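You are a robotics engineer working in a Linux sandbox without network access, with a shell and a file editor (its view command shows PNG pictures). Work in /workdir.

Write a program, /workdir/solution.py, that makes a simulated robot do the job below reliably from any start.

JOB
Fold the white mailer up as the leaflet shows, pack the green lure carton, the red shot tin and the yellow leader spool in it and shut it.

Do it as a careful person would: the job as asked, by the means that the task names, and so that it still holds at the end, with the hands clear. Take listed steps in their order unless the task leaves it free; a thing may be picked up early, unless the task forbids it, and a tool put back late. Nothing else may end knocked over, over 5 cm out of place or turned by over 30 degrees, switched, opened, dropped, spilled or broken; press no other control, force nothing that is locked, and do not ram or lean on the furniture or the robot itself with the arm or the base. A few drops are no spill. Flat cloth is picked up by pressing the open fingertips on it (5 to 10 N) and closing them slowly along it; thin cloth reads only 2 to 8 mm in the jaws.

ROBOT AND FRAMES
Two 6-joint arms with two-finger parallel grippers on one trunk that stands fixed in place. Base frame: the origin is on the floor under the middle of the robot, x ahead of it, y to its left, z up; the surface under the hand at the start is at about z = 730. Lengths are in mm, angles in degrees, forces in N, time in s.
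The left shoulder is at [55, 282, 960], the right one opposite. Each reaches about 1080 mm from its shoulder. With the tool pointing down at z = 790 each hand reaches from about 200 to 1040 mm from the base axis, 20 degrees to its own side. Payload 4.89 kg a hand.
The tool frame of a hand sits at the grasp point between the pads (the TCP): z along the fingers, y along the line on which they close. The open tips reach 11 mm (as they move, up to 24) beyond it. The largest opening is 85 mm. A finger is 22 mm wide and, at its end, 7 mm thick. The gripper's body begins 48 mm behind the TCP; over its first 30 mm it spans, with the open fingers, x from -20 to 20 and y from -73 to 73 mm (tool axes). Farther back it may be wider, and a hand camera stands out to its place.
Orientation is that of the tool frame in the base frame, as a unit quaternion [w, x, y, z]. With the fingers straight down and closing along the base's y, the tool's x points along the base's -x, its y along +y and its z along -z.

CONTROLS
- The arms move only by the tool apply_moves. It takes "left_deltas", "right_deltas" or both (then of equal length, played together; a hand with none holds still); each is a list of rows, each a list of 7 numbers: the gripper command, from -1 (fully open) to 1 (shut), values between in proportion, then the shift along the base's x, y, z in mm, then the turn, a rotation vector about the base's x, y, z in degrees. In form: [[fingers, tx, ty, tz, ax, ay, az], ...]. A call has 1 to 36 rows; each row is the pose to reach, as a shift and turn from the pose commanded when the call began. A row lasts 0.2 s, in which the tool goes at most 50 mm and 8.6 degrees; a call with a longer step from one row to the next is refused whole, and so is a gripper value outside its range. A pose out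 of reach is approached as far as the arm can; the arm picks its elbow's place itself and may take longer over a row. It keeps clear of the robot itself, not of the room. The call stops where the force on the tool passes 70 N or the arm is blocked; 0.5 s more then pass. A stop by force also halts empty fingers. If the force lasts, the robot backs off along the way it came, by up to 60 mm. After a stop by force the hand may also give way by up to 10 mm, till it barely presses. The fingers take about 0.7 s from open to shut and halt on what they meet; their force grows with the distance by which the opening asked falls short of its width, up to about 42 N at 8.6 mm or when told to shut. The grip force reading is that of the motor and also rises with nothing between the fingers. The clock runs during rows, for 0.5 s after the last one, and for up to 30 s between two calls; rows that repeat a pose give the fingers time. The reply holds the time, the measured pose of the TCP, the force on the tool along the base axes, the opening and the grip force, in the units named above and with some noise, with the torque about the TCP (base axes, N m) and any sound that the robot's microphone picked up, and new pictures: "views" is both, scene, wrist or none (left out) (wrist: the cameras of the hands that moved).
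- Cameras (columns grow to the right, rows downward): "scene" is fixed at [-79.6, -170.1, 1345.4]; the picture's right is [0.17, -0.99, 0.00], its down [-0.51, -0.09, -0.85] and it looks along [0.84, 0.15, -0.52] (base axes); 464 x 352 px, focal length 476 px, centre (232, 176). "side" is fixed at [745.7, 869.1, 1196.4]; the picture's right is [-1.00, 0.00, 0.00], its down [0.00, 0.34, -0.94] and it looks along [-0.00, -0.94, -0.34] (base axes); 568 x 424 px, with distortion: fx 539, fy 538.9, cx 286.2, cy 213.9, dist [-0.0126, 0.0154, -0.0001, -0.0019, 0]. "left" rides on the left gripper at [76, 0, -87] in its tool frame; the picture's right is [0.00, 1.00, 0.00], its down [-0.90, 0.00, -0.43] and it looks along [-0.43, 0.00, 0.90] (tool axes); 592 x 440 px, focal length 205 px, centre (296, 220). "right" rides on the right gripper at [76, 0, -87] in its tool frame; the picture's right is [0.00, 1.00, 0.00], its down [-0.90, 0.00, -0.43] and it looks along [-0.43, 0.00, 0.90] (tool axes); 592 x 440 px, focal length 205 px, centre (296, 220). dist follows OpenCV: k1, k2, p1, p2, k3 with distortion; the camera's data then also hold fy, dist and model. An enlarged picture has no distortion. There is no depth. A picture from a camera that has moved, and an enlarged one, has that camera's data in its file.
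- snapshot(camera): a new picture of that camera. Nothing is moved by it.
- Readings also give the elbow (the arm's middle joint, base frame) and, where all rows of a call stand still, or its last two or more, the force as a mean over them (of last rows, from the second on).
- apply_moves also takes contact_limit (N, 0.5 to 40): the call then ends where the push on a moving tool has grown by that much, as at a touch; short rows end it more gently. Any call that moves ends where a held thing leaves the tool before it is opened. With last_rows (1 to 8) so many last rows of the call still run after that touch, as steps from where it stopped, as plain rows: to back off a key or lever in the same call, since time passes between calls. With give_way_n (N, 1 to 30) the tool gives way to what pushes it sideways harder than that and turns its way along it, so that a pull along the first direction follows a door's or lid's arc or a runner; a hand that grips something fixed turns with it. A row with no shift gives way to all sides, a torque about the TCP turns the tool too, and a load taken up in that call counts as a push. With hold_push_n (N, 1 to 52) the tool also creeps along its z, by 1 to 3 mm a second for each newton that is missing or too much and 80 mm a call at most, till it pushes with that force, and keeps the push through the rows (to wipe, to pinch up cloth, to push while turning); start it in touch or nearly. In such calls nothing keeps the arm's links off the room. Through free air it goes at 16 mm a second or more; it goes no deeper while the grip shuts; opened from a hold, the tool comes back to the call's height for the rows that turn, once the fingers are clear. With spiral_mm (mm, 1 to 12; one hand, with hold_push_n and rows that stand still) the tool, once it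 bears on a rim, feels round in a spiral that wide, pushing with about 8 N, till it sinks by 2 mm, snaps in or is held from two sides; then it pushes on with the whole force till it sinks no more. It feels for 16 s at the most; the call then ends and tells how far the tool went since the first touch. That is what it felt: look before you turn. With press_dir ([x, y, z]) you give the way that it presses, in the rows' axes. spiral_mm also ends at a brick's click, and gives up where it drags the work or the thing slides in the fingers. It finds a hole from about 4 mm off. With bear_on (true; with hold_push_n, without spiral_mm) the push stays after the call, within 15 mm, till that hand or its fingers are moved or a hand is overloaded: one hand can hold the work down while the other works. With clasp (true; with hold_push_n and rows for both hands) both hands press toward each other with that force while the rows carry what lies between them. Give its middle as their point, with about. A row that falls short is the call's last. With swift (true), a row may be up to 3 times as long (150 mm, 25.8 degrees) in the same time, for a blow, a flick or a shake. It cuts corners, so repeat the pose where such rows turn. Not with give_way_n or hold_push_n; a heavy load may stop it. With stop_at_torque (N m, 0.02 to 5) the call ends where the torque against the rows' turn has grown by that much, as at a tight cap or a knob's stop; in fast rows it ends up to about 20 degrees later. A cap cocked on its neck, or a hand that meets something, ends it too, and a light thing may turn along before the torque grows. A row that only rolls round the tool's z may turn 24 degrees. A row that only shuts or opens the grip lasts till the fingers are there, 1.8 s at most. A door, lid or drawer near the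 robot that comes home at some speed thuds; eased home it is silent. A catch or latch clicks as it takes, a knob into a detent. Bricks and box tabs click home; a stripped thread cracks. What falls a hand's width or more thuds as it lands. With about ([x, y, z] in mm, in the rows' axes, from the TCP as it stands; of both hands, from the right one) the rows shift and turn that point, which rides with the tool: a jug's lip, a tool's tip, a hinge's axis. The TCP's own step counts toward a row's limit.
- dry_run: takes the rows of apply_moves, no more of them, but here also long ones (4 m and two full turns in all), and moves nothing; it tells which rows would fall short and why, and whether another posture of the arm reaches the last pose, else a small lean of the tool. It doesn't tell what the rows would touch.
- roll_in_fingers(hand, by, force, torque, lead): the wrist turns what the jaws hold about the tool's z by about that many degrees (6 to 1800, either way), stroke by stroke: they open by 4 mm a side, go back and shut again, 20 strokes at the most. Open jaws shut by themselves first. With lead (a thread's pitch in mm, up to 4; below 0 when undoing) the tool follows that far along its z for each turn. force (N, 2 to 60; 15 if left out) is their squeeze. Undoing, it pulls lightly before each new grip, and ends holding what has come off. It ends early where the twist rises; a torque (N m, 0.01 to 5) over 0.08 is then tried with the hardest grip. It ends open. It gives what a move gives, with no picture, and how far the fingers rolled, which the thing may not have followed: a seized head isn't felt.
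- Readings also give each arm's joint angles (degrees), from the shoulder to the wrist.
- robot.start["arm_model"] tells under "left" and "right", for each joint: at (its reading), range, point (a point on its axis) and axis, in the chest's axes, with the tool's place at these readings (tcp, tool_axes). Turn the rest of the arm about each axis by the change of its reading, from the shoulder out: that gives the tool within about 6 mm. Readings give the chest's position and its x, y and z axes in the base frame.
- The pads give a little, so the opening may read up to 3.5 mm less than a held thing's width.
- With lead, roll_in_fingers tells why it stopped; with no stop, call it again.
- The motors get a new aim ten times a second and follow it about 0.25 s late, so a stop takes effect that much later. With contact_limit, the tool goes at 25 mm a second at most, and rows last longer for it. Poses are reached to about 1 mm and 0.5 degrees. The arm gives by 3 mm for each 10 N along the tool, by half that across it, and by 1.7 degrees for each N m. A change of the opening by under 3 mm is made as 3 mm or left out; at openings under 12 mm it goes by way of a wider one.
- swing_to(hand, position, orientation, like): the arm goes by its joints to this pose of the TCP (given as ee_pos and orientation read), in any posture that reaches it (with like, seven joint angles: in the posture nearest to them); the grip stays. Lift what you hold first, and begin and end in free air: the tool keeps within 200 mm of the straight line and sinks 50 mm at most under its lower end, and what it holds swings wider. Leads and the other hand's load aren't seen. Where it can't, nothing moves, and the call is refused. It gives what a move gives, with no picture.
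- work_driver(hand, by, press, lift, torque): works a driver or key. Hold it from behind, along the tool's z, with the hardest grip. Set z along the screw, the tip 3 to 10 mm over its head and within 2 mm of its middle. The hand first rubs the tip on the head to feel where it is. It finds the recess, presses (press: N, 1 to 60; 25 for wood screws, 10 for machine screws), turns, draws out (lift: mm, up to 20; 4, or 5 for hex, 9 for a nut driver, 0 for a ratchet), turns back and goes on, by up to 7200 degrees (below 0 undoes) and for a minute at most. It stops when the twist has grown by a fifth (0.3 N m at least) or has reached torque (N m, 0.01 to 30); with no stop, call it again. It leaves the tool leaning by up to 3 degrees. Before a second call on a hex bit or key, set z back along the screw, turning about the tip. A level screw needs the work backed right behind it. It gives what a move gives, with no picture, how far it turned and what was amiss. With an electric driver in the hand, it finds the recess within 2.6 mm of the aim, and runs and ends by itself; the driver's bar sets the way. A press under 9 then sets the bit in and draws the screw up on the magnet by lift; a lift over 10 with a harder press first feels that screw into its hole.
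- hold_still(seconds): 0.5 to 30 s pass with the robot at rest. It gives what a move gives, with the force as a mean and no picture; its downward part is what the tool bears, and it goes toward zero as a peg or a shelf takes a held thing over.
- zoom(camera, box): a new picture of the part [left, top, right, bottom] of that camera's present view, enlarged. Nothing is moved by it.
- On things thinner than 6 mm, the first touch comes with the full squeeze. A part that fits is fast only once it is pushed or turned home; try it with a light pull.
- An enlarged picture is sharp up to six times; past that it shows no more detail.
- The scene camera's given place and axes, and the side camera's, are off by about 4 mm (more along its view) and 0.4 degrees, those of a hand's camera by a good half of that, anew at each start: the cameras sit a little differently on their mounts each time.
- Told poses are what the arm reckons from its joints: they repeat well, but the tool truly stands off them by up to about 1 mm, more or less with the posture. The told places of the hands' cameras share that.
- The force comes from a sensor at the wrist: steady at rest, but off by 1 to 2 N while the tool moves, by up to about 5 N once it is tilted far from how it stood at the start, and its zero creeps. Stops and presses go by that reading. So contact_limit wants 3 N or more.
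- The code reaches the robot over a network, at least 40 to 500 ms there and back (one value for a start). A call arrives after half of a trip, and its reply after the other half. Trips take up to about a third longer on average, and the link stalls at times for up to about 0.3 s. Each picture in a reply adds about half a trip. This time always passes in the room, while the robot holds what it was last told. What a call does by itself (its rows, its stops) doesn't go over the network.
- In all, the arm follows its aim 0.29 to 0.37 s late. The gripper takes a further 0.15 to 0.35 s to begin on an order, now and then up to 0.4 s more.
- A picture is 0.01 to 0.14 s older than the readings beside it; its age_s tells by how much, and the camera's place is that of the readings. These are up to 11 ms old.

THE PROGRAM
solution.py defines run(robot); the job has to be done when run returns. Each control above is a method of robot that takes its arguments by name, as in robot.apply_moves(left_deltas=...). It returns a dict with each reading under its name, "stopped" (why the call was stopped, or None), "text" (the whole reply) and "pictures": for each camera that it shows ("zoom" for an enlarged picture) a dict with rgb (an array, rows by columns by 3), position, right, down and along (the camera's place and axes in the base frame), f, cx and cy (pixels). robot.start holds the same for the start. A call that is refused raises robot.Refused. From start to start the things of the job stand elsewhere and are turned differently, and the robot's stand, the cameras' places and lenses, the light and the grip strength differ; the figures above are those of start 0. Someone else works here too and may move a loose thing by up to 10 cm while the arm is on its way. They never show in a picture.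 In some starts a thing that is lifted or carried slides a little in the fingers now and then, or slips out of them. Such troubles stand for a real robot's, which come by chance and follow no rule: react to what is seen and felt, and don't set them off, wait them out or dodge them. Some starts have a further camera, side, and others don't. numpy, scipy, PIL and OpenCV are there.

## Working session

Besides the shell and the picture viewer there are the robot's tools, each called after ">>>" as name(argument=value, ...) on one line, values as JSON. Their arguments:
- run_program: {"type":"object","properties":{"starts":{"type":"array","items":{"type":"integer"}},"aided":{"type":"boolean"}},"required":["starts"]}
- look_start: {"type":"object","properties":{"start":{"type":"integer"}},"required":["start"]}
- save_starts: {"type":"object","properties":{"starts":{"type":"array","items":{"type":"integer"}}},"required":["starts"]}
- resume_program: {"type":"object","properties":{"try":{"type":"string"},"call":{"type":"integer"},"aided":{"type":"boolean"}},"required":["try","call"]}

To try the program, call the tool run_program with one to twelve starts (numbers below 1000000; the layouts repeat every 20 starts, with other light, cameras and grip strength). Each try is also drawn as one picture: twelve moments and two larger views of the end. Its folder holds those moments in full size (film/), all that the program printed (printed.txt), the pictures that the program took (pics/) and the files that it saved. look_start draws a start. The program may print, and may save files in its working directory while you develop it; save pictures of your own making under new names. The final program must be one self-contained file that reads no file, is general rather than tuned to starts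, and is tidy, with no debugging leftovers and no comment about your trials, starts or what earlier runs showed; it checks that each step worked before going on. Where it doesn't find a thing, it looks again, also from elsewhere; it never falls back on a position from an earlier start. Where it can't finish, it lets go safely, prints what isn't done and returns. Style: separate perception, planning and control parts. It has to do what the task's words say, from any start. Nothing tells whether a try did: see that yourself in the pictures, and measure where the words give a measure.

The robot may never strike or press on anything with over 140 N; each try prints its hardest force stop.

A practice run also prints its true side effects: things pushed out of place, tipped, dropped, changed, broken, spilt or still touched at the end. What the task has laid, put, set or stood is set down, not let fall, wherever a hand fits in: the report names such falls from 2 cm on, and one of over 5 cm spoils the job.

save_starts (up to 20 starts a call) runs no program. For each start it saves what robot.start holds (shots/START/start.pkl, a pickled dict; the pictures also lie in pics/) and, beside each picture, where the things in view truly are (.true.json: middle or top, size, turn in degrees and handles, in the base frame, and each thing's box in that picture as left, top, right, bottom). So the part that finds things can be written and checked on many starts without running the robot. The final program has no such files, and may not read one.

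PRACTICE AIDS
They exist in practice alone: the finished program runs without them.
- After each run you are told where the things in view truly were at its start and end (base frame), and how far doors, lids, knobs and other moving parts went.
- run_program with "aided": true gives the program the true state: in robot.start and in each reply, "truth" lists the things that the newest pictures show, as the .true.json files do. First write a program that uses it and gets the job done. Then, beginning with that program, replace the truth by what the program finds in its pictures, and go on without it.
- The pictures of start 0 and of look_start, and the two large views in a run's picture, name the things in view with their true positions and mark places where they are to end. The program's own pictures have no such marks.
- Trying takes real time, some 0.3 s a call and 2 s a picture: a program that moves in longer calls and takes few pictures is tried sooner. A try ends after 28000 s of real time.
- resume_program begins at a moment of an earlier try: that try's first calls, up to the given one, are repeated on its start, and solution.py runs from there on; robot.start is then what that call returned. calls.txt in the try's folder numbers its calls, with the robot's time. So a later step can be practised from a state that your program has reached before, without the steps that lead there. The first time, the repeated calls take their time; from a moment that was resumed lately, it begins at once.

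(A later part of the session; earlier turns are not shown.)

```bash
cd /workdir && cat src/c_plan.py src/d_choose.py
```

```text
# ======================================================================================================================
# Planning: the hands' paths, in the mailer's frame. Paths for a side are laid out on the right and mirrored.
# ======================================================================================================================

TIP, WRIST = 24.0, 266.0        # from the shut fingertips back to the TCP and to the wrist
RIGHTWARD, BACKWARD, LEFTWARD, FORWARD = 0, 90, 180, -90
LID_HINGE = vec(0, 58.6, RIM)


class Way(namedtuple('Way', 'tip axes width', defaults=(0,))):
    """A pose of a hand and the opening of its jaws."""

    def moved(self, *offset):
        return self._replace(tip=self.tip + vec(*offset))

    def drawn_back(self, distance):
        return self.moved(*(-distance * self.axes[:, 2]))

    def opened(self, width):
        return self._replace(width=width)

    def turned(self, turn, about):
        return Way(about + turn @ (self.tip - about), turn @ self.axes, self.width)

    def tcp(self):
        return self.tip - TIP * self.axes[:, 2]

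    def in_base(self, frame):
        return Way(frame.to_base(self.tip), frame.axes @ self.axes, self.width)

    def out_of_base(self, frame):
        return Way(frame.from_base(self.tip), frame.axes.T @ self.axes, self.width)

    def on(self, side):
        flip = vec(side, 1, 1)
        return Way(self.tip * flip, flip[:, None] * self.axes * vec(1, side, 1), self.width)


def on(side, path):
    return [way.on(side) for way in path]


def upright(camera, lean_x=0, lean_y=0):
    """Tool axes with the fingers down and the camera toward a heading, then the body leaning toward +x and +y."""
    axes = np.column_stack([heading(camera), np.cross(-Z, heading(camera)), -Z])
    lean = np.hypot(lean_x, lean_y)
    return rot(vec(-lean_y, lean_x, 0), lean) @ axes if lean else axes


def at(x, y, z, camera, lean_x=0, lean_y=0, width=0):
    return Way(vec(x, y, z), upright(camera, lean_x, lean_y), width)


def shortfall(width):
    """How far the fingertips stay behind the shut ones at this opening."""
    return 56.75 - np.sqrt(57.15 ** 2 - (width / 2 - 5.6) ** 2)


def pad_at(point, axes, width, toward):
    """The pose that puts the inner edge of the open fingertip that lies toward a direction on a point."""
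    return Way(point + axes[:, 2] * shortfall(width) - axes[:, 1] * np.sign(axes[:, 1] @ toward) * width / 2, axes, width)


def along_panel(outward, angle, up=Z):
    """For a panel folded by an angle: the way out from its crease, and the normal of its outer face."""
    c, s = cos_sin(angle)
    return c * outward + s * up, s * outward - c * up


def on_face(hinge, outward, radius, angle, off=MID):
    out, normal = along_panel(outward, angle)
    return hinge + radius * out + off * normal


FINGERS = np.array([(a * (11 if back <= 40 else 19.5), b * np.interp(back, (7, 7.01, 40, 48, 80), (6.5, 13, 13, 30, 60)), -back)
                    for back in (*range(101), 7.01) for a in (-1, 1) for b in (-1, 1)])


def touching(hinge, out, normal, radius, axes, length, depth=100, gap=MID):
    """The pose in which the first `depth` mm of the shut fingers touch a panel, their tips `radius` from its crease."""
    points = FINGERS[-FINGERS[:, 2] <= depth] @ axes.T
    points = points[radius + points @ out <= length]
    return Way(hinge + radius * out + normal * (gap + np.max(-points @ normal)), axes)


SURVEY = ({LEFT: at(-150, -10, 180, LEFTWARD, width=85), RIGHT: at(110, 50, 170, RIGHTWARD, width=85)},
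          {LEFT: at(-130, -20, 150, FORWARD, width=85), RIGHT: at(110, 30, 150, FORWARD, width=85)})


# ---- Front and back wall ---------------------------------------------------------------------------------------------

HOLD_X = -30
DRAG = at(0, 45, 9, RIGHTWARD)
PRESS_FLOOR = at(50, 30, 9, RIGHTWARD, 25, 15)
PRESS_BACK = at(60, 106, 10, RIGHTWARD, 28, 22)
OVER_RIGHT = at(170, 50, 170, RIGHTWARD, 0, width=85)
OVER_LEFT = at(-150, -50, 170, -135, 0, width=85)


def holding_front(forward=0):
    """The left hand pinching the front wall, which leans outward by that angle."""
    return at(HOLD_X, -HY, 30, LEFTWARD, -15).turned(rot(X, forward), vec(0, -HY, MID))


def front_lift():
    """A pad drags the front wall's edge up by friction; the jaws then straddle the wall. Gives the four legs."""
    hinge, edge, axes = vec(HOLD_X, -HY, MID), vec(HOLD_X, -HY - WALL, 0), upright(LEFTWARD, 0, -5)

    def pad(point, axes=axes):
        return pad_at(point, axes, 60, -Y)

    def peel(angle):
        return pad(on_face(hinge, -Y, WALL - 6, angle, 0) - Z * (MID + 1) * cos_sin(angle)[0])

    approach = [pad(edge + vec(0, -6, 90)), pad(edge + vec(0, -6, 6))]
    catch = [pad(edge + vec(0, -5, -1)), pad(edge + vec(0, -2, -1))] + [peel(a) for a in (0, 0, 3, 6, 10, 15)]
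    swing = [peel(a) for a in (22, 32, 45, 58, 70, 80, 90)]
    straddle = [pad(on_face(hinge, -Y, r, a) - drop * Z) for r, a, drop in
                ((63, 70, 0), (68, 50, 0), (76, 36, 0), (76, 22, 0), (63, 42, 12))]
    straddle += [pad(on_face(hinge, -Y, WALL, 62) - 20 * Z, holding_front().axes), holding_front().opened(60)]
    return approach, catch, swing, straddle + [holding_front()] * 4


def floor_swing(angle, lean):
    """The left hand with the floor swung up about the back crease; at the top the hand leans forward by `lean`."""
    c, s = cos_sin(angle)
    return holding_front(lean * angle / 98).moved(0, 2 * HY * (1 - c), 2 * HY * s)


def back_fold(start, deepest=168):
    """The right hand lifts the lid from `start` degrees and over-folds the back wall. Gives the four legs."""
    hinge, length = vec(35, HY, MID), WALL + LID + TUCK

    def under_edge(angle, lean, beyond=0):
        axes = upright(RIGHTWARD, 0, lean)
        finger = 26 * axes[:, 2] + 11 * np.sign(axes[1, 1]) * axes[:, 1]
        return Way(on_face(hinge, Y, length - 3 + beyond, angle, 0) + finger, axes)

    def push(radius, angle, off, lean):
        return Way(on_face(hinge - 10 * X, Y, radius, angle, off), upright(RIGHTWARD, 0, lean))

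    first = under_edge(start - 8, 0, 14)
    approach = [first.moved(100, 0, 50), first.moved(60, 0, 0), first]
    lift = [under_edge(a, lean) for a, lean in ((start - 4, 0), (46, 0), (56, 8), (66, 18)) if a >= start - 4]
    lift += [touching(hinge, *along_panel(Y, a), r, upright(RIGHTWARD, 0, lean), length)
             for r, a, lean in ((170, 72, 30), (130, 80, 38), (85, 88, 42), (52, 94, 42))]
    over = [push(*k) for k in ((55, 115, 6, 42), (56, 130, 5, 40), (56, 142, 4, 36), (56, 152, 4, 34))]
    over += [push(56, deepest, 4, 34)] * 4
    release = [push(*k) for k in ((56, 140, 4, 38), (55, 120, 6, 44), (52, 100, 8, 50), (46, 80, 14, 58))]
    return approach, lift, over, release + [at(110, 110, 30, RIGHTWARD, 20, 54), at(165, 110, 35, -15, 26, 30)]


# ---- Ears and side walls ---------------------------------------------------------------------------------------------

def ear_way(end, angle, radius, height, camera, lean_x, lean_y, gap=MID):
    """Shut fingers on the back (end 1) or front (end -1) ear, folded by an angle."""
    hinge = vec(EAR_X, end * HY + 0.1 * height * (end > 0), height)
    way = touching(hinge, *along_panel(X, angle, -end * Y), radius, upright(camera, lean_x, lean_y), 51, 54 - height, gap)
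    return Way(vec(*way.tip[:2], height), way.axes)


def back_ear(side):
    fold = [ear_way(1, *k) for k in (
        (-25, 48, 30, -30, 30, -18, 6), (0, 46, 26, -30, 30, -18), (30, 44, 20, -40, 26, -16), (60, 42, 16, -55, 20, -14),
        (90, 40, 12, -70, 12, -12), (120, 38, 10, -85, 6, -12), (145, 38, 10, -90, 4, -12), (172, 38, 10, -90, 4, -12))]
    leave = [at(112, 12, 14, FORWARD, 8, -5), at(122, 0, 75, FORWARD, 5)]
    return on(side, [fold[0].moved(22, 0, 8)] + fold + fold[-1:] * 4 + fold[-2:3:-1] + leave)


def front_ear(side):
    fold = [ear_way(-1, *k) for k in (
        (-12, 40, 28, -90, 5, 0, 6), (0, 40, 26, -90, 5, 0), (30, 40, 22, -90, 5, 0), (60, 40, 20, -90, 5, 0),
        (90, 38, 18, -90, 5, 0), (120, 36, 16, -90, 5, 4), (145, 36, 16, -90, 5, 10), (168, 36, 16, -90, 5, 12))]
    leave = [at(115, -20, 22, FORWARD, 5), at(150, -30, 110, FORWARD, 5, -5)]
    return on(side, [fold[0].moved(0, 0, 47)] + fold + fold[-1:] * 4 + fold[-2:3:-1] + leave)


def holding_side(side):
    return at(EAR_X, 0, 30, FORWARD).on(side)


def side_raise(side):
    """The other hand tips the mailer so that the fingers get under the flat side flap, which they raise and bend over.

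    Gives the legs as pairs of paths, for the working and the holding hand.
    """
    if side == RIGHT:
        pivot, axis, tip = vec(0, HY, MID), -X, 33

        def holder(share):
            front = vec(0, -HY, MID)
            return holding_front().moved(*(pivot + rot(axis, tip * share) @ (front - pivot) - front))
    else:
        pivot, axis, tip = vec(-HX, 0, 0), -Y, 10

        def holder(share):
            return holding_side(LEFT).turned(rot(axis, tip * share), pivot).on(LEFT)

    hinge = vec(HX, 0, MID)

    def under_edge(share, angle, radius=103):
        axes = upright(FORWARD, 0, -38)
        edge = pivot + rot(axis, tip * share) @ (on_face(hinge - 52 * Y, X, radius, angle) - pivot)
        return Way(edge + 22 * axes[:, 2] + 11 * axes[:, 0] + 10 * X, axes)

    def on_flap(angle, lean, y, radius=108):
        return touching(hinge + y * Y, *along_panel(X, angle), radius, upright(FORWARD, 0, -lean), 130, 30)

    def bend(angle, lean, y, radius=42):
        c, s = cos_sin(angle / 2)
        crease = vec(HX - STRIP * s, y, RIM + STRIP * c)
        return touching(crease, *along_panel(X, 90 + angle), radius, upright(FORWARD, 0, -lean), 61, 30)

    start = under_edge(1, 0)
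    enter = [Way(vec(190, -70, 130), start.axes), start.moved(0, -35, 10), start.moved(0, -35, -9), start.moved(0, 0, -9)]
    stages = ((0.94, 3), (0.76, 12), (0.52, 24), (0.24, 37), (0, 50))
    over = [under_edge(0, 64, 112), on_flap(78, 36, -38, 102), on_flap(92, 30, -30),
            bend(25, 24, -22), bend(45, 16, -14), bend(62, 8, -6), bend(78, 0, 0, 40)]
    return ((on(side, enter), [holder(0), holder(1)]),
            (on(side, [under_edge(*k) for k in stages]), [holder(share) for share, _ in stages]),
            (on(side, over), [holder(0)]))


def side_roll(side, height):
    """The jaws open over the bent flap, roll it in, and push its tabs home. Gives the three legs."""
    def jaws(x, z, lean=0, width=None, squeeze=0):
        c, s = cos_sin(lean)
        width = width or (95 - x + min(37, 66 - z) * s) / c
        return pad_at(vec(x, 0, z), upright(FORWARD, -lean), width, -X).opened(width - squeeze)

    roll = [jaws(49, height, 0, width) for width in (8, 16, 24, 32, 40, 48, 56, 62, 66, 66)]
    roll += [jaws(*k) for k in ((50, 56, 0, 66), (50, 55, 0, 60), (50, 54, 0, 53), (50, 52), (51, 45, 3), (52, 38, 6),
                                (56, 32, 10), *[(61, 27, 10)] * 3, (67, 25, 10), *[(72, 25, 10)] * 3)]
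    grip = holding_side(RIGHT)
    squeeze = [jaws(77, 26, 9, squeeze=3)] * 4 + [jaws(81, 27, 5, squeeze=6)] * 4 + [grip.moved(0, 0, -2)] * 4
    home = [grip.moved(0, 0, -depth) for depth in (6, 6, 10, 10, 14, 14, 14)]
    return on(side, roll), on(side, squeeze), on(side, home)


def side_flatten(side):
    """The jaws let go of the side wall and the shut fingertips press its top level."""
    top = holding_side(side).moved(0, 0, 50)
    press = [top.moved(0, 0, -depth) for depth in (0, 0, 12, 19, 25, 25, 25)]
    return [top.moved(0, 0, -58).opened(20)] * 3 + [top.opened(20)] + press + [top.moved(0, 0, 5)]


def side_grasp(side):
    grip = holding_side(side)
    return [grip.moved(0, 0, 55).opened(30)] * 3 + [grip.opened(30)] + [grip] * 4


def carry(grip, dx, dy, turn):
    """The holding hand slides the mailer over the table."""
    shares = np.linspace(0, 1, int(max(np.hypot(dx, dy) / 25, abs(turn) / 6)) + 2)
    path = [grip.turned(rot(Z, turn * share), 0 * Z).moved(dx * share, dy * share, 4) for share in shares]
    return path + [path[-1].moved(0, 0, -4)]


# ---- Items -----------------------------------------------------------------------------------------------------------

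Grasp = namedtuple('Grasp', 'way span effort')
CARRY_LOW, CARRY_HIGH = 32, 88


def item_grasps(item):
    """Ways to take an item, in its own frame: the pose with the jaws open, the width they meet, how awkward it is."""
    grasps = []
    for camera in range(0, 360, 20 if item.is_round else 90):
        span = item.width if camera % 180 == 0 else item.length
        for lean, tilt, play in product((0, -8, 8, -16, 16, -24, 24, -32), (0, -8, 8), (26, 14)):
            axes = rot(Z, camera) @ upright(RIGHTWARD, lean, tilt)
            lowest = 11 * cos_sin(abs(lean))[1] + (span + play) / 2 * cos_sin(abs(tilt))[1]
            way = Way(vec(0, 0, 4 + lowest) + axes[:, 2] * shortfall(span), axes, min(span + play, 85)) if span < 75 else None
            if way:
                grasps.append(Grasp(way, span, 0.25 * abs(lean) + 2.5 * abs(tilt) + 0.4 * (26 - play) + 0.2 * (span - item.width)))
    return grasps


def in_mailer(grasp, turn, height):
    """The pose that holds the item in the mailer's middle, its foot at a height."""
    return grasp.way.turned(rot(Z, turn), 0 * Z).moved(0, 0, height).opened(grasp.span - 9)


# ---- Lid: its angle is taken from the shut lid, a tuck's from the lid's plane ------------------------------------------

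def lid_turn(lid):
    return rot(X, 90 - lid)


def on_lid(lid, x, inward, radius):
    return LID_HINGE + lid_turn(lid) @ vec(x, -inward, radius)


def holding_tuck(side, lid, tuck=0, press=0):
    """A hand pinching the tuck flap from beyond its edge, pressing the lid toward its hinge by `press` mm."""
    turn = lid_turn(lid - tuck)
    return Way(on_lid(lid, 45, 0, LID - press) + turn @ (36 * Z), turn @ upright(RIGHTWARD, 20)).on(side)


def tuck_grasp(side, lid, width):
    grip = holding_tuck(side, lid)
    return [grip.moved(*(lid_turn(lid) @ (47 * Z))).opened(width), grip.opened(width)] + [grip] * 4


def wing_fold(side, lid):
    """Gives the legs toward a wing, through its over-fold and away."""
    turn = lid_turn(lid)

    def push(angle, radius, lean_x, lean_y, gap=MID):
        out, normal = along_panel(turn @ X, angle, turn @ -Y)
        return touching(on_lid(lid, LID_X, 0, 62), out, normal, radius, turn @ upright(FORWARD, lean_x, -lean_y), 53, 28, gap)

    fold = [push(*k) for k in ((-10, 42, 20, 0, 5), (0, 42, 20, 0), (30, 42, 20, 5), (60, 42, 20, 12), (90, 40, 18, 20),
                               (120, 40, 15, 28), (150, 40, 12, 34), (176, 40, 12, 36))]
    approach = [at(160, 20, 230, FORWARD, 8), fold[0].moved(*(turn @ vec(40, 0, 60)))]
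    leave = [push(65, 50, 20, 12, 6), Way(on_lid(lid, 150, 50, 130), fold[3].axes)]
    return on(side, approach), on(side, fold + fold[-1:] * 10 + fold[-2:3:-1]), on(side, leave)


BACKSTOP = [at(185, 40, 190, RIGHTWARD, 0, 0, 70), at(150, 130, 80, BACKWARD, 0, 42, 70),
            at(0, 110, 60, BACKWARD, 0, 42, 70), at(0, 64, 36, BACKWARD, 0, 42, 70)]
BACKSTOP_PLAY = 4.5             # how far the mailer slides before its back wall bears on the backstop


def tuck_fold():
    """The left hand twists the tuck flap in, brings the lid forward and lets go. Gives the two legs."""
    twist = [holding_tuck(LEFT, lid, tuck, 2) for lid, tuck in ((80, 12), (84, 30), (90, 48), (97, 66), (104, 84))]
    twist += [holding_tuck(LEFT, 110, 103, 2)] * 6
    back = [holding_tuck(LEFT, *k) for k in ((100, 92), (85, 76), (70, 62), (58, 52), (58, 52), (70, 56), (80, 56))]
    free = back[-1].opened(30)
    return twist, back + [free] * 3 + [free.moved(*(lid_turn(80 - 56) @ (44 * Z)))]


def astride(lid, tuck):
    """Open jaws astride the tuck's crease, one fingertip on the lid and one on the tuck flap."""
    on_top, on_tuck = on_lid(lid, 0, -MID, LID - 26), on_lid(lid, 0, 0, LID) + lid_turn(lid - tuck) @ vec(0, MID, 32)
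    width, across = np.linalg.norm(on_top - on_tuck), unit(on_top - on_tuck)
    if across[2] < 0:
        return pad_at(on_tuck, upright(LEFTWARD), min(width, 38), -Y)
    return pad_at(on_tuck, np.column_stack([-X, across, np.cross(-X, across)]), width, -Y)


def lid_shut(lid, tuck):
    """The left hand steers the tuck flap in behind the front wall and presses the lid down. Gives the three legs."""
    first = astride(lid, tuck)
    steer = [astride(*k) for k in ((74, 75), (65, 92), (55, 108), *[(45, 118)] * 4, (35, 120), *[(24, 116)] * 3)
             if k[0] < lid]
    press = [pad_at(on_lid(angle, 0, -MID, LID - 26), upright(LEFTWARD, 0, -lean), width, Y) for angle, lean, width in
             ((22, 20, 48), (16, 10, 54), (8, 5, 54), (0, 0, 54), *[(-2, 0, 54)] * 4)]
    return [first._replace(tip=vec(-40, -70, 250)), first.moved(0, 0, 30), first], steer, press


# ---- Where to work: reach and room -------------------------------------------------------------------------------------

def hand_balls(way):
    """Balls (middle, radius) that make up a hand: the fingers, their knuckles, the body, the camera, the wrist."""
    half = way.width / 2
    parts = [(0, s * y, back + shortfall(way.width) * (back < 50), radius) for s in (-1, 1) for y, back, radius in
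             ((half + 2, 8, 9), (half + 4, 30, 13), (22 + half / 2, 58, 18), (40 + half / 4, 80, 21))]
    parts += [(0, 0, 125, 44), (0, 0, 190, 46), (72, 0, 122, 34), (0, 0, WRIST, 62)]
    return [(*(way.tip + way.axes @ (x, y, -back)), radius) for x, y, back, radius in parts]


class Planner:
    """Rates paths by reach and by the room round them, and so chooses where the mailer is to stand."""

    NEAREST, FARTHEST = 294, 890        # the wrist's range from the axis of its arm

    def __init__(self, start):
        chest = np.array(start['chest position'])
        self.shoulders = {side: chest + start['arm_model'][NAME[side]]['point'][0] for side in NAME}
        self.table, self.items = None, {}

    def strain(self, side, wrists):
        """By how much the worst of these wrist places is out of easy reach."""
        arm = wrists - self.shoulders[side]
        excess = np.maximum(self.NEAREST - np.linalg.norm(arm[..., :2], axis=-1), np.linalg.norm(arm, axis=-1) - self.FARTHEST)
        return np.maximum(excess.max(-1), 0)

    def within_reach(self, side, way, frame):
        """A pose in free air, shifted toward or away from the arm until it is in easy reach."""
        arm = frame.to_base(way.drawn_back(WRIST).tip) - self.shoulders[side]
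        out = np.linalg.norm(arm[:2])
        wanted = np.clip(out, self.NEAREST, np.sqrt(self.FARTHEST ** 2 - arm[2] ** 2))
        return way.moved(*(vec(*arm[:2], 0) * (wanted / out - 1)) @ frame.axes)

    def roll(self, side, way):
        """The wrist's roll in a pose of the base frame: 0 with the camera toward the arm's own axis."""
        home, camera = self.shoulders[side] - way.drawn_back(WRIST).tip, np.cross(way.axes[:, 1], -Z)
        return wrap(np.degrees(np.arctan2(camera[1], camera[0]) - np.arctan2(home[1], home[0])))

    def from_items(self, points):
        gaps = [np.full(points.shape[:-1], np.inf)]
        for item, frame in self.items.items():
            x, y, z = np.moveaxis(abs(frame.from_base(points)), -1, 0)
            across = [np.hypot(x, y) - item.width / 2] if item.is_round else [x - item.length / 2, y - item.width / 2]
            gaps.append(box_distance(*across, z - item.height))
        return np.min(gaps, 0)

    def hand_cost(self, side, path, place):
        """The cost of a path that `place` takes to the base frame, in one or several ways."""
        balls = np.array([ball for way in path for ball in hand_balls(way)])
        middles, radii = place(balls[:, :3]), balls[:, 3]
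        trunk = box_distance(middles[..., 0] - 120, middles[..., 2] - TABLE - 80)
        return (3 * self.strain(side, place(np.array([way.drawn_back(WRIST).tip for way in path])))
                + 2 * overlap(self.table.from_leaflet(middles) - radii, 12)
                + 2 * overlap(self.from_items(middles) - radii, 8) + 2 * overlap(trunk - radii, 10)
                + 0.5 * overlap(self.table.before_far_edge(middles) - radii, 0))

    def card_cost(self, states, place):
        card = place(np.vstack([card_points(angles) for angles in states]))
        floor = place(np.insert(PANELS['floor'].outline, 2, 0, 1))
        return (0.6 * overlap(self.from_items(card), 6) + overlap(self.table.from_leaflet(card), 8)
                + 3 * overlap(self.table.inside(floor), 12))

    def cost(self, frames, paths, states):
        def place(points):
            return np.array([frame.to_base(points) for frame in frames])

        return self.card_cost(states, place) + sum(self.hand_cost(side, path, place) for side, path in paths.items())

    def best_stand(self, mailer, paths, states, may_turn=True):
        """The shift and turn by which the mailer is best slid for these paths and these sets of crease angles."""
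        paths = {side: list({way.tip.tobytes(): way for way in path}.values()) for side, path in paths.items()}
        best = np.zeros(3)
        for steps, count in ((vec(36, 36, 16), 3), (vec(14, 14, 6), 2), (vec(6, 6, 3), 1)):
            moves = best + steps * (1, 1, may_turn) * (np.indices((2 * count + 1,) * 3).reshape(3, -1).T - count)
            halfway = [mailer.frame.moved(*move / 2) for move in moves]
            costs = (self.cost([mailer.frame.moved(*move) for move in moves], paths, states)
                     + self.cost(halfway, {}, [mailer.angles]) / 2
                     + 0.05 * np.hypot(*moves.T[:2]) + 0.15 * abs(moves[:, 2]) + 3 * moves.any(1))
            best = moves[costs.argmin()]
        return best

    def best_grasp(self, item, place, mailer, height):
        """The grasp of an item that lies at `place`, and its turn in the mailer, for the left hand."""
        def cost(grasp, turn):
            take, put = grasp.way.in_base(place), in_mailer(grasp, turn, height).opened(grasp.span + 6)
            rolls = self.roll(LEFT, take), self.roll(LEFT, put.in_base(mailer.frame))
            balls = np.array(hand_balls(take.out_of_base(mailer.frame)) + hand_balls(put))
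            return (self.hand_cost(LEFT, [take, take.moved(0, 0, CARRY_LOW)], np.asarray) + grasp.effort
                    + 3 * self.strain(LEFT, mailer.frame.to_base(put.drawn_back(WRIST).tip)[None])
                    + 2 * overlap(from_tray(balls[:, :3]) - balls[:, 3], 4)
                    + 2 * max(np.max(np.abs(rolls)) - 150, 0) + 0.04 * abs(rolls[0] - rolls[1]))

        return min(product(item_grasps(item), (0, 180)), key=lambda choice: cost(*choice))


def from_tray(points):
    """Distance from the walls of the folded mailer and from its lid, which leans back."""
    x, y, z = abs(points[:, 0]), points[:, 1], points[:, 2]
    walls = np.maximum(box_distance(x - 96, abs(y) - 58, z - 66), -box_distance(x - 84, abs(y) - 54))
    _, inward, radius = ((points - LID_HINGE) @ lid_turn(120)).T
    return np.minimum(walls, box_distance(x - 135, abs(inward) - 8, abs(radius - 83) - 83))


def overlap(gaps, margin):
    return np.maximum(margin - gaps.min(-1), 0)
```

```bash
cd /workdir && cat src/e_arms.py src/f_job.py
```

```text
# ======================================================================================================================
# Control: the arms
# ======================================================================================================================

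class Failure(Exception):
    """A step that could not be done."""


class Arms:
    """Plays paths on the robot and reads its senses. `aims` holds the commanded poses, in the base frame."""

    def __init__(self, robot):
        self.robot, self.reply, self.heard = robot, robot.start, ''
        self.aims = {side: self.measured(side) for side in NAME}

    def width(self, side):
        return self.reply[f'{NAME[side]}_grip_width']

    def force(self, side):
        return np.array(self.reply[f'{NAME[side]}_wrist_force'])

    def measured(self, side):
        axes = Rotation.from_quat(np.roll(self.reply[f'{NAME[side]}_orientation'], -1)).as_matrix()
        return Way(self.reply[f'{NAME[side]}_ee_pos'] + TIP * axes[:, 2], axes, min(self.width(side), 85))

    def aim(self, side, frame):
        return self.aims[side].out_of_base(frame)

    def take_stock(self, side):
        """Takes the measured pose as the commanded one, as the robot does after a stop."""
        self.aims[side] = self.measured(side).opened(self.aims[side].width)

    def rows(self, paths, step, turn):
        """Splits paths of the base frame into rows that the hands play together."""
        rows, last = {side: [] for side in paths}, dict(self.aims)
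        for index in range(max(map(len, paths.values()))):
            goals = {side: path[min(index, len(path) - 1)] for side, path in paths.items()}
            turns = {side: Rotation.from_matrix(goals[side].axes @ last[side].axes.T) for side in paths}
            count = int(np.ceil(max(max(np.linalg.norm(goals[side].tip - last[side].tip) / step,
                                        np.degrees(turns[side].magnitude()) / turn, 0.5) for side in paths) - 1e-6))
            for side, goal in goals.items():
                rows[side] += [Way(last[side].tip + (goal.tip - last[side].tip) * share,
                                   Rotation.from_rotvec(turns[side].as_rotvec() * share).as_matrix() @ last[side].axes,
                                   goal.width) for share in np.arange(1, count + 1) / count]
            last |= goals
        return rows

    def send(self, rows, **options):
        for side, ways in rows.items():
            aim = self.aims[side]
            options[f'{NAME[side]}_deltas'] = [
                [float(np.clip(1 - 2 * way.width / 85, -1, 1)), *(way.tcp() - aim.tcp()).tolist(),
                 *Rotation.from_matrix(way.axes @ aim.axes.T).as_rotvec(degrees=True).tolist()] for way in ways]
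        self.reply = self.robot.apply_moves(**options)
        self.heard += self.reply.get('heard') or ''
        self.aims |= {side: ways[-1] for side, ways in rows.items()}

    def move(self, frame, paths, step=40, turn=8, carrying=False, **options):
        """Plays paths given in a frame, `step` mm a row at most. Tells whether a touch or a lost load ended them."""
        rows = self.rows({side: [way.in_base(frame) for way in path] for side, path in paths.items()}, step, turn)
        while all(rows.values()):
            self.send({side: ways[:36] for side, ways in rows.items()}, **options)
            text = self.reply['text']
            if not self.reply['stopped'] and 'out of reach' not in text:
                rows = {side: ways[36:] for side, ways in rows.items()}
                continue
            row = re.search(r'(?:stopped in|arm can:) row (\d+)', text)
            played = int(row.group(1)) if row else 1
            for side, ways in rows.items():
                self.aims[side] = self.measured(side).opened(ways[played - 1].width)
            if 'as much as was asked' in text or (carrying and 'left the tool' in text):
                return True
            if 'left the tool' not in text:
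                raise Failure('an arm could not follow its path')
            rows = self.rows({side: ways[played - 1:] for side, ways in rows.items()}, 45, 8.5)
        return False

    def press(self, side, force):
        """Presses straight down and keeps pressing while the other hand works."""
        self.send({side: [self.aims[side]] * 5}, hold_push_n=force, bear_on=True, press_dir=[0, 0, -1])
        self.take_stock(side)

    def lift_off(self, side, frame):
        """Ends a press."""
        self.move(frame, {side: [self.aim(side, frame).moved(0, 0, rise) for rise in (25, 30, 30)]}, 45)
        self.take_stock(side)

    def look(self, *cameras):
        return [View(camera, self.robot.snapshot(camera=camera)['pictures'][camera]) for camera in cameras]

    def look_closer(self, view, centre, radius, mount):
        """An enlarged picture of what lies round a point in a fixed camera's view."""
        size = vec(*view.blue.shape[::-1])
        half = np.minimum(size / 2, size / size[1] * radius * view.data['f'] / np.linalg.norm(centre - view.position))
        middle = np.clip(view.project(centre, mount), half, size - half)
        box = [int(v) for v in (*(middle - half), *(middle + half))]
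        return View(view.camera, self.robot.zoom(camera=view.camera, box=box)['pictures']['zoom'])


# ======================================================================================================================
# Control: the job, step by step
# ======================================================================================================================

def joined(*legs):
    return [way for leg in legs for way in leg]


class Job:
    def __init__(self, robot):
        self.arms, self.eyes, self.planner = Arms(robot), Eyes(), Planner(robot.start)
        self.first_views = [View(camera, picture) for camera, picture in robot.start['pictures'].items()]
        self.mailer, self.stack = None, 2 * MID

    def steps(self):
        return [('finding the mailer', self.survey),
                ('raising the front wall', self.raise_front),
                ('creasing the back wall', self.swing_floor),
                ('raising the back wall', self.raise_back),
                ('folding the right ears', lambda: self.fold_ears(RIGHT)),
                ('locking the right wall', lambda: self.lock_side(RIGHT)),
                ('changing hands', self.change_hands),
                ('folding the left ears', lambda: self.fold_ears(LEFT)),
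                ('locking the left wall', lambda: self.lock_side(LEFT)),
                ('setting the tray ready', self.set_ready),
                *((f'packing the {item.name}', lambda item=item: self.pack(item)) for item in ITEMS),
                ('folding the wings', self.fold_wings),
                ('folding the tuck flap', self.fold_tuck),
                ('shutting the lid', self.shut_lid)]

    # ---- Helpers

    def move(self, paths, step=40, **options):
        return self.arms.move(self.mailer.frame, paths, step, **options)

    def rest_at(self, poses):
        """Takes hands to poses in free air, or as near as they easily reach, and lets them settle."""
        frame = self.mailer.frame
        self.move({side: [self.planner.within_reach(side, way, frame)] * 2 for side, way in poses.items()}, 45)

    def aim(self, side):
        return self.arms.aim(side, self.mailer.frame)

    def pinching(self, side, layers=1):
        return 1.2 < self.arms.width(side) < 4 * layers + 1.5

    def set_angles(self, side=None, **angles):
        self.mailer.angles |= {part(name.replace('_', ' '), side) if side else name: a for name, a in angles.items()}

    def inspect(self, *creases):
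        """Looks at the mailer with both hands and brings its frame and the named creases up to date."""
        self.mailer = self.eyes.fit(self.mailer, self.arms.look('left', 'right'), creases)

    def slide_for(self, side, paths, *states):
        """The hand that holds the mailer slides it to where the next paths have reach and room."""
        shift = self.planner.best_stand(self.mailer, paths, (self.mailer.angles, *states))
        if shift.any():
            self.move({side: carry(self.aim(side), *shift)})
            self.mailer.frame = self.mailer.frame.moved(*shift)

    # ---- The flat blank

    def spot_blank(self, views):
        """Updates the flat blank's frame from the views. Gives how far it was from the old one, inf if it is unseen."""
        old, close = self.mailer, [view for view in views if view.camera in NAME.values()]
        found = old and self.eyes.fit(old, close, reaches=(10, 5, 2.5))
        if not found or self.eyes.agreement(found, close) < 0.75:
            found = self.eyes.fit(Mailer(self.eyes.find_blank(views)[0]), close, reaches=(14, 8, 4, 2.5))
        if self.eyes.agreement(found, close) < 0.55:
            return np.inf
        self.mailer = found
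        return np.linalg.norm(old.frame.offset(found.frame) * (1, 1, 2.5)) if old else 0

    def survey(self):
        """Finds the blank, looks at it from two sides to learn the cameras' mounts, and maps the table."""
        self.spot_blank(self.first_views)
        for x, z in ((450, 330), (620, 380)):
            if self.mailer is None:
                self.arms.move(Frame(0, 0, 0), {side: [at(x, -170 * side, z, LEFTWARD, width=85)] * 2 for side in NAME})
                self.spot_blank(self.arms.look('left', 'right', 'scene'))
        for _ in range(4 if self.mailer else 0):
            views, shifts = [], []
            for poses in SURVEY:
                self.rest_at(poses)
                views += self.arms.look('left', 'right')
                shifts.append(self.spot_blank(views[-2:]))
            if shifts[0] < np.inf and shifts[1] < 12:
                self.mailer = self.eyes.fit(self.mailer, views, calibrate=True)
                views += [view for view in self.first_views if view.camera != 'side']
                self.planner.table = Table(self.eyes, views, self.mailer.frame)
                self.note_items(views)
                return
        raise Failure('the blank is not to be seen')

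    def note_items(self, views, items=ITEMS):
        found = {item: self.eyes.find_item(item, views, self.planner.table) for item in items}
        self.planner.items |= {item: frame for item, frame in found.items() if frame}

    def pin_blank(self):
        """Presses the blank's floor to the table where the left hand can work on it, and measures it there."""
        lift = front_lift()
        paths = {LEFT: joined(*lift, [floor_swing(98, 12)]), RIGHT: [PRESS_FLOOR, PRESS_BACK]}
        for _ in range(6):
            self.rest_at({LEFT: lift[0][0], RIGHT: PRESS_FLOOR.moved(0, 0, 80)})
            if self.spot_blank(self.arms.look('left', 'right')) > 15:
                self.rest_at(SURVEY[0])
                self.spot_blank(self.arms.look('left', 'right', 'scene'))
                continue
            if self.planner.cost([self.mailer.frame], paths, [{}])[0] > 45:
                shift = self.planner.best_stand(self.mailer, paths, [{}], may_turn=False)
                if np.linalg.norm(shift) > 12:
                    self.drag_blank(*shift[:2])
                    continue
            self.move({RIGHT: [PRESS_FLOOR]}, 30)
            self.arms.press(RIGHT, 35)
            if self.spot_blank(self.arms.look('left')) < 15:
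                return
            self.arms.lift_off(RIGHT, self.mailer.frame)
        raise Failure('the blank could not be pinned down')

    def drag_blank(self, dx, dy):
        self.rest_at({LEFT: OVER_LEFT.moved(-60, -40, 0), RIGHT: DRAG.moved(0, 0, 70)})
        self.move({RIGHT: [DRAG]}, 30)
        self.arms.press(RIGHT, 12)
        self.move({RIGHT: [self.aim(RIGHT).moved(dx, dy, 0)]}, 10, hold_push_n=12, press_dir=[0, 0, -1])
        self.arms.lift_off(RIGHT, self.mailer.frame)
        self.mailer.frame = self.mailer.frame.moved(dx, dy)

    # ---- Front and back wall

    def raise_front(self):
        for _ in range(3):
            self.pin_blank()
            for leg, step in zip(front_lift(), (30, 4, 12, 16)):
                self.move({LEFT: leg}, step)
            self.arms.lift_off(RIGHT, self.mailer.frame)
            if self.pinching(LEFT):
                return self.set_angles(front=90)
            self.move({LEFT: [self.aim(LEFT).opened(60)] * 3 + [self.aim(LEFT).opened(60).moved(0, 0, 70)]})
        raise Failure('the fingers did not catch the front wall')

    def swing_floor(self):
        """With the back wall pressed to the table, the floor is swung up, so that the back wall keeps a set."""
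        frame = self.mailer.frame
        lean = min((-10, -4, 2, 8, 14, 20), key=lambda lean: 0.1 * lean + self.planner.hand_cost(
            LEFT, [floor_swing(angle, lean) for angle in (30, 60, 98)], frame.to_base))
        self.move({RIGHT: [PRESS_BACK.moved(0, 0, 20), PRESS_BACK]}, 30)
        self.arms.press(RIGHT, 30)
        self.move({LEFT: [floor_swing(angle, lean) for angle in (*np.linspace(0, 98, 11)[1:], 98, 85, 72, 58, 45)]}, 30)
        self.arms.lift_off(RIGHT, frame)
        self.move({RIGHT: [at(185, 110, 90, RIGHTWARD, 10), at(195, 100, 190, RIGHTWARD)]}, 45)
        self.move({LEFT: [floor_swing(angle, lean) for angle in (34, 22, 11, 0)]}, 25)
        self.set_angles(back=41)
        self.rest_at({RIGHT: OVER_RIGHT.moved(15, 30, 0)})
        self.inspect('back', 'lid')
        if not self.pinching(LEFT) or self.mailer.angles['back'] < 25:
            raise Failure('the back wall took no set')

    def raise_back(self):
        upright_back = {'back': 86, 'lid': -34, part('back ear', LEFT): -29, part('back ear', RIGHT): -29}
        approach, lift, over, release = legs = back_fold(self.mailer.angles['back'])
        self.slide_for(LEFT, {LEFT: [holding_front(25), holding_front(-3)], RIGHT: joined(*legs)}, upright_back)
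        self.move({LEFT: [holding_front(25)], RIGHT: approach}, 45)
        self.move({RIGHT: lift}, 22)
        self.move({RIGHT: over}, 15)
        self.move({LEFT: [holding_front(-3)] * 4 + [holding_front()]}, turn=5)
        self.move({RIGHT: release + release[-1:]}, 30)
        self.mailer.angles |= upright_back
        self.inspect(*upright_back)

    # ---- Ears and side walls

    def slide_for_side(self, side):
        legs = side_raise(side)
        working = joined(back_ear(side), front_ear(side), *(leg[0] for leg in legs), *side_roll(side, 75))
        self.slide_for(-side, {side: working, -side: joined(*(leg[1] for leg in legs))})

    def fold_ears(self, side):
        if side == RIGHT:
            self.slide_for_side(side)
        back, front = back_ear(side), front_ear(side)
        self.move({side: [back[0].moved(0, -20, 35)] * (side == LEFT) + back[:2]})
        self.move({side: back[2:] + front + front[-1:]}, 23)
        self.set_angles(side, back_ear=90, front_ear=90)
        self.inspect('back', 'lid', part('back ear', side), part('front ear', side))

    def lock_side(self, side):
        for (working, holding), step in zip(side_raise(side), (40, 16, 17)):
            self.move({side: working, -side: holding}, step)
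        self.arms.heard = ''
        for leg in side_roll(side, self.aim(side).tip[2]):
            self.move({side: leg}, 12)
        self.move({side: side_flatten(side)}, 25)
        self.set_angles(side, outer=90, top=90, inner=90)
        if 'click' not in self.arms.heard:
            raise Failure('the tabs did not click home')

    def change_hands(self):
        self.move({RIGHT: side_grasp(RIGHT)})
        if not self.pinching(RIGHT, 3):
            raise Failure('the fingers did not catch the right wall')
        free = self.aim(LEFT).opened(30)
        self.move({LEFT: [free] * 3 + [free.drawn_back(70)]})
        self.rest_at({LEFT: OVER_LEFT})
        self.inspect('front', 'back', 'lid', part('back ear', LEFT))
        self.slide_for_side(LEFT)

    # ---- Packing

    def set_ready(self):
        """Slides the tray to where the lid can be worked on, and lets go of it."""
        self.rest_at({LEFT: OVER_LEFT})
        self.inspect('lid')
        self.slide_for(RIGHT, {
            RIGHT: joined(tuck_grasp(RIGHT, 124, 60), [holding_tuck(RIGHT, 78)], *wing_fold(RIGHT, 78), BACKSTOP),
            LEFT: joined(*wing_fold(LEFT, 85), tuck_grasp(LEFT, 78, 40), *tuck_fold(), *lid_shut(80, 56))})
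        free = self.aim(RIGHT).opened(26)
        self.move({RIGHT: [free] * 3 + [free.moved(0, 0, 65)]})
        self.rest_at({LEFT: OVER_LEFT, RIGHT: OVER_RIGHT.moved(10, -50, 0)})
        self.inspect('lid')

    def look_for(self, item):
        """Looks at an item from close above, and for it from elsewhere if it is not there. Gives its frame."""
        table = self.planner.table
        spots = [self.planner.items.get(item)] + [table.frame.moved(x, table.low[1] + 130) for x in (-300, -480, -120)]
        for spot in filter(None, spots):
            for _ in range(3):
                place = self.mailer.frame.from_base(spot.origin)
                self.rest_at({LEFT: at(place[0], place[1] + 10, 110, FORWARD, 0, -12, 85)})
                found = self.eyes.find_item(item, self.arms.look('left'), table)
                if found and np.linalg.norm(found.origin - spot.origin) < 45:
                    return found
                spot = found or self.eyes.find_item(item, self.arms.look('scene'), table)
                if not spot:
                    break
        raise Failure('it is not to be seen')

    def take(self, item):
        """Takes an item off the table. Gives the pose in which it is to be let go."""
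        place = self.look_for(item)
        for _ in range(6):
            self.planner.items.pop(item, None)
            grasp, turn = self.planner.best_grasp(item, place, self.mailer, self.stack)
            self.planner.items[item] = place
            grip = grasp.way.in_base(place).out_of_base(self.mailer.frame)
            self.move({LEFT: [grip.moved(0, 0, 70)] + [grip.moved(0, 0, 35)] * 2}, 45)
            planned, place = place, self.eyes.find_item(item, self.arms.look('left'), self.planner.table)
            if place and np.linalg.norm(place.origin - planned.origin) < 15:
                turned = 0 if item.is_round else wrap(place.yaw - planned.yaw, 180)
                grip = grasp.way.in_base(Frame(place.x, place.y, planned.yaw + turned)).out_of_base(self.mailer.frame)
                self.move({LEFT: [grip] + [grip.opened(grasp.span - 9)] * 4}, 15)
                if abs(self.arms.width(LEFT) - grasp.span + 1.5) < 4.5:
                    return in_mailer(grasp, turn, self.stack)
                self.move({LEFT: [grip] * 3})
            self.move({LEFT: [grip.moved(0, 0, 90)]})
            place = self.look_for(item)
        raise Failure('it could not be grasped')

    def pack(self, item):
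        for _ in range(5):
            put = self.take(item)
            start = self.aim(LEFT)
            over = put.moved(0, 0, CARRY_HIGH - self.stack)
            route = [start.moved(0, 0, CARRY_LOW), over.moved(-175, -10, CARRY_LOW - CARRY_HIGH), over.moved(-170, -10, 0)]
            if start.tip[0] > -190:
                route = [start.moved(0, 0, CARRY_HIGH)]
            lost = self.move({LEFT: route + [over] * 2}, 35, carrying=True)
            if not lost:
                self.inspect()
                lost = self.move({LEFT: [over, put.moved(0, 0, 9)]}, 20, carrying=True)
            if not lost:
                self.move({LEFT: [put.moved(0, 0, -4)]}, 3, carrying=True, contact_limit=4)
                free = self.aim(LEFT).opened(put.width + 15)
                self.move({LEFT: [free] * 3 + [free.moved(0, 0, 100 - self.stack)]}, 25)
                self.stack += item.height
                del self.planner.items[item]
                return
            self.move({LEFT: [self.aim(LEFT).moved(0, 0, 60)]})
        raise Failure('it kept slipping from the fingers')

    # ---- The lid

    def fold_wings(self):
        self.rest_at({LEFT: OVER_LEFT, RIGHT: OVER_RIGHT})
        self.inspect('lid')
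        lid = 90 - self.mailer.angles['lid']
        self.move({RIGHT: [at(160, 60, 260, RIGHTWARD, 12, 15, 60)] + tuck_grasp(RIGHT, lid, 60)})
        if not self.pinching(RIGHT):
            raise Failure('the fingers did not catch the tuck flap')
        self.move({RIGHT: [holding_tuck(RIGHT, angle, 0, 3) for angle in np.linspace(lid, 85, 6)[1:]]}, 25)
        for leg, step in zip(wing_fold(LEFT, 85), (40, 25, 30)):
            self.move({LEFT: leg}, step)
        grasp = tuck_grasp(LEFT, 78, 40)
        self.move({RIGHT: [holding_tuck(RIGHT, 78, 0, 3)], LEFT: [at(-150, -30, 230, LEFTWARD, -20, -12, 40), grasp[0]]})
        self.move({LEFT: grasp + [holding_tuck(LEFT, 78, 0, 3)]})
        if not self.pinching(LEFT):
            raise Failure('the fingers did not catch the tuck flap')
        free = holding_tuck(RIGHT, 78).opened(40)
        self.move({RIGHT: [free] * 3 + tuck_grasp(RIGHT, 78, 40)[:1]})
        for leg, step in zip(wing_fold(RIGHT, 78), (40, 25, 30)):
            self.move({RIGHT: leg}, step)
        self.set_angles(lid=12)
        for side in NAME:
            self.set_angles(side, wing=92)
        self.rest_at({RIGHT: BACKSTOP[0]})
        self.inspect(part('wing', LEFT), part('wing', RIGHT))

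    def fold_tuck(self):
        self.move({RIGHT: BACKSTOP})
        for leg, step in zip(tuck_fold(), (20, 25)):
            self.move({LEFT: leg}, step)
        self.mailer.frame = self.mailer.frame.moved(0, BACKSTOP_PLAY)
        self.set_angles(lid=5, tuck=56)

    def shut_lid(self):
        approach, steer, press = lid_shut(80, 56)
        self.move({LEFT: approach[:1] * 2})
        self.inspect('lid', 'tuck')
        self.move({LEFT: approach})
        self.move({LEFT: steer}, 12)
        self.move({LEFT: press}, 10)
        self.move({LEFT: [press[-1].moved(0, 0, 60)], RIGHT: BACKSTOP[-2:-1]})
        self.rest_at({LEFT: OVER_LEFT, RIGHT: at(120, 100, 150, BACKWARD - 45, width=85)})
        self.set_angles(lid=90, tuck=90)
        self.inspect('lid')

    def give_up(self):
        """Opens the hands and lifts them clear."""
        table = Frame(0, 0, 0)
        for side in NAME:
            self.arms.take_stock(side)
            free = self.arms.aim(side, table).opened(min(self.arms.width(side) + 25, 85))
            try:
                self.arms.move(table, {side: [free] * 3 + [free.drawn_back(40), free.drawn_back(40).moved(0, 0, 70)]}, 20)
            except (Failure, self.arms.robot.Refused):
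                continue


def run(robot):
    job = Job(robot)
    steps = job.steps()
    for index, (name, step) in enumerate(steps):
        try:
            step()
        except (Failure, robot.Refused) as reason:
            job.give_up()
            print(f'Stopped while {name}: {reason}. Not done: {", ".join(name for name, _ in steps[index:])}.')
            return
    print('The mailer is folded, packed and shut.')
```

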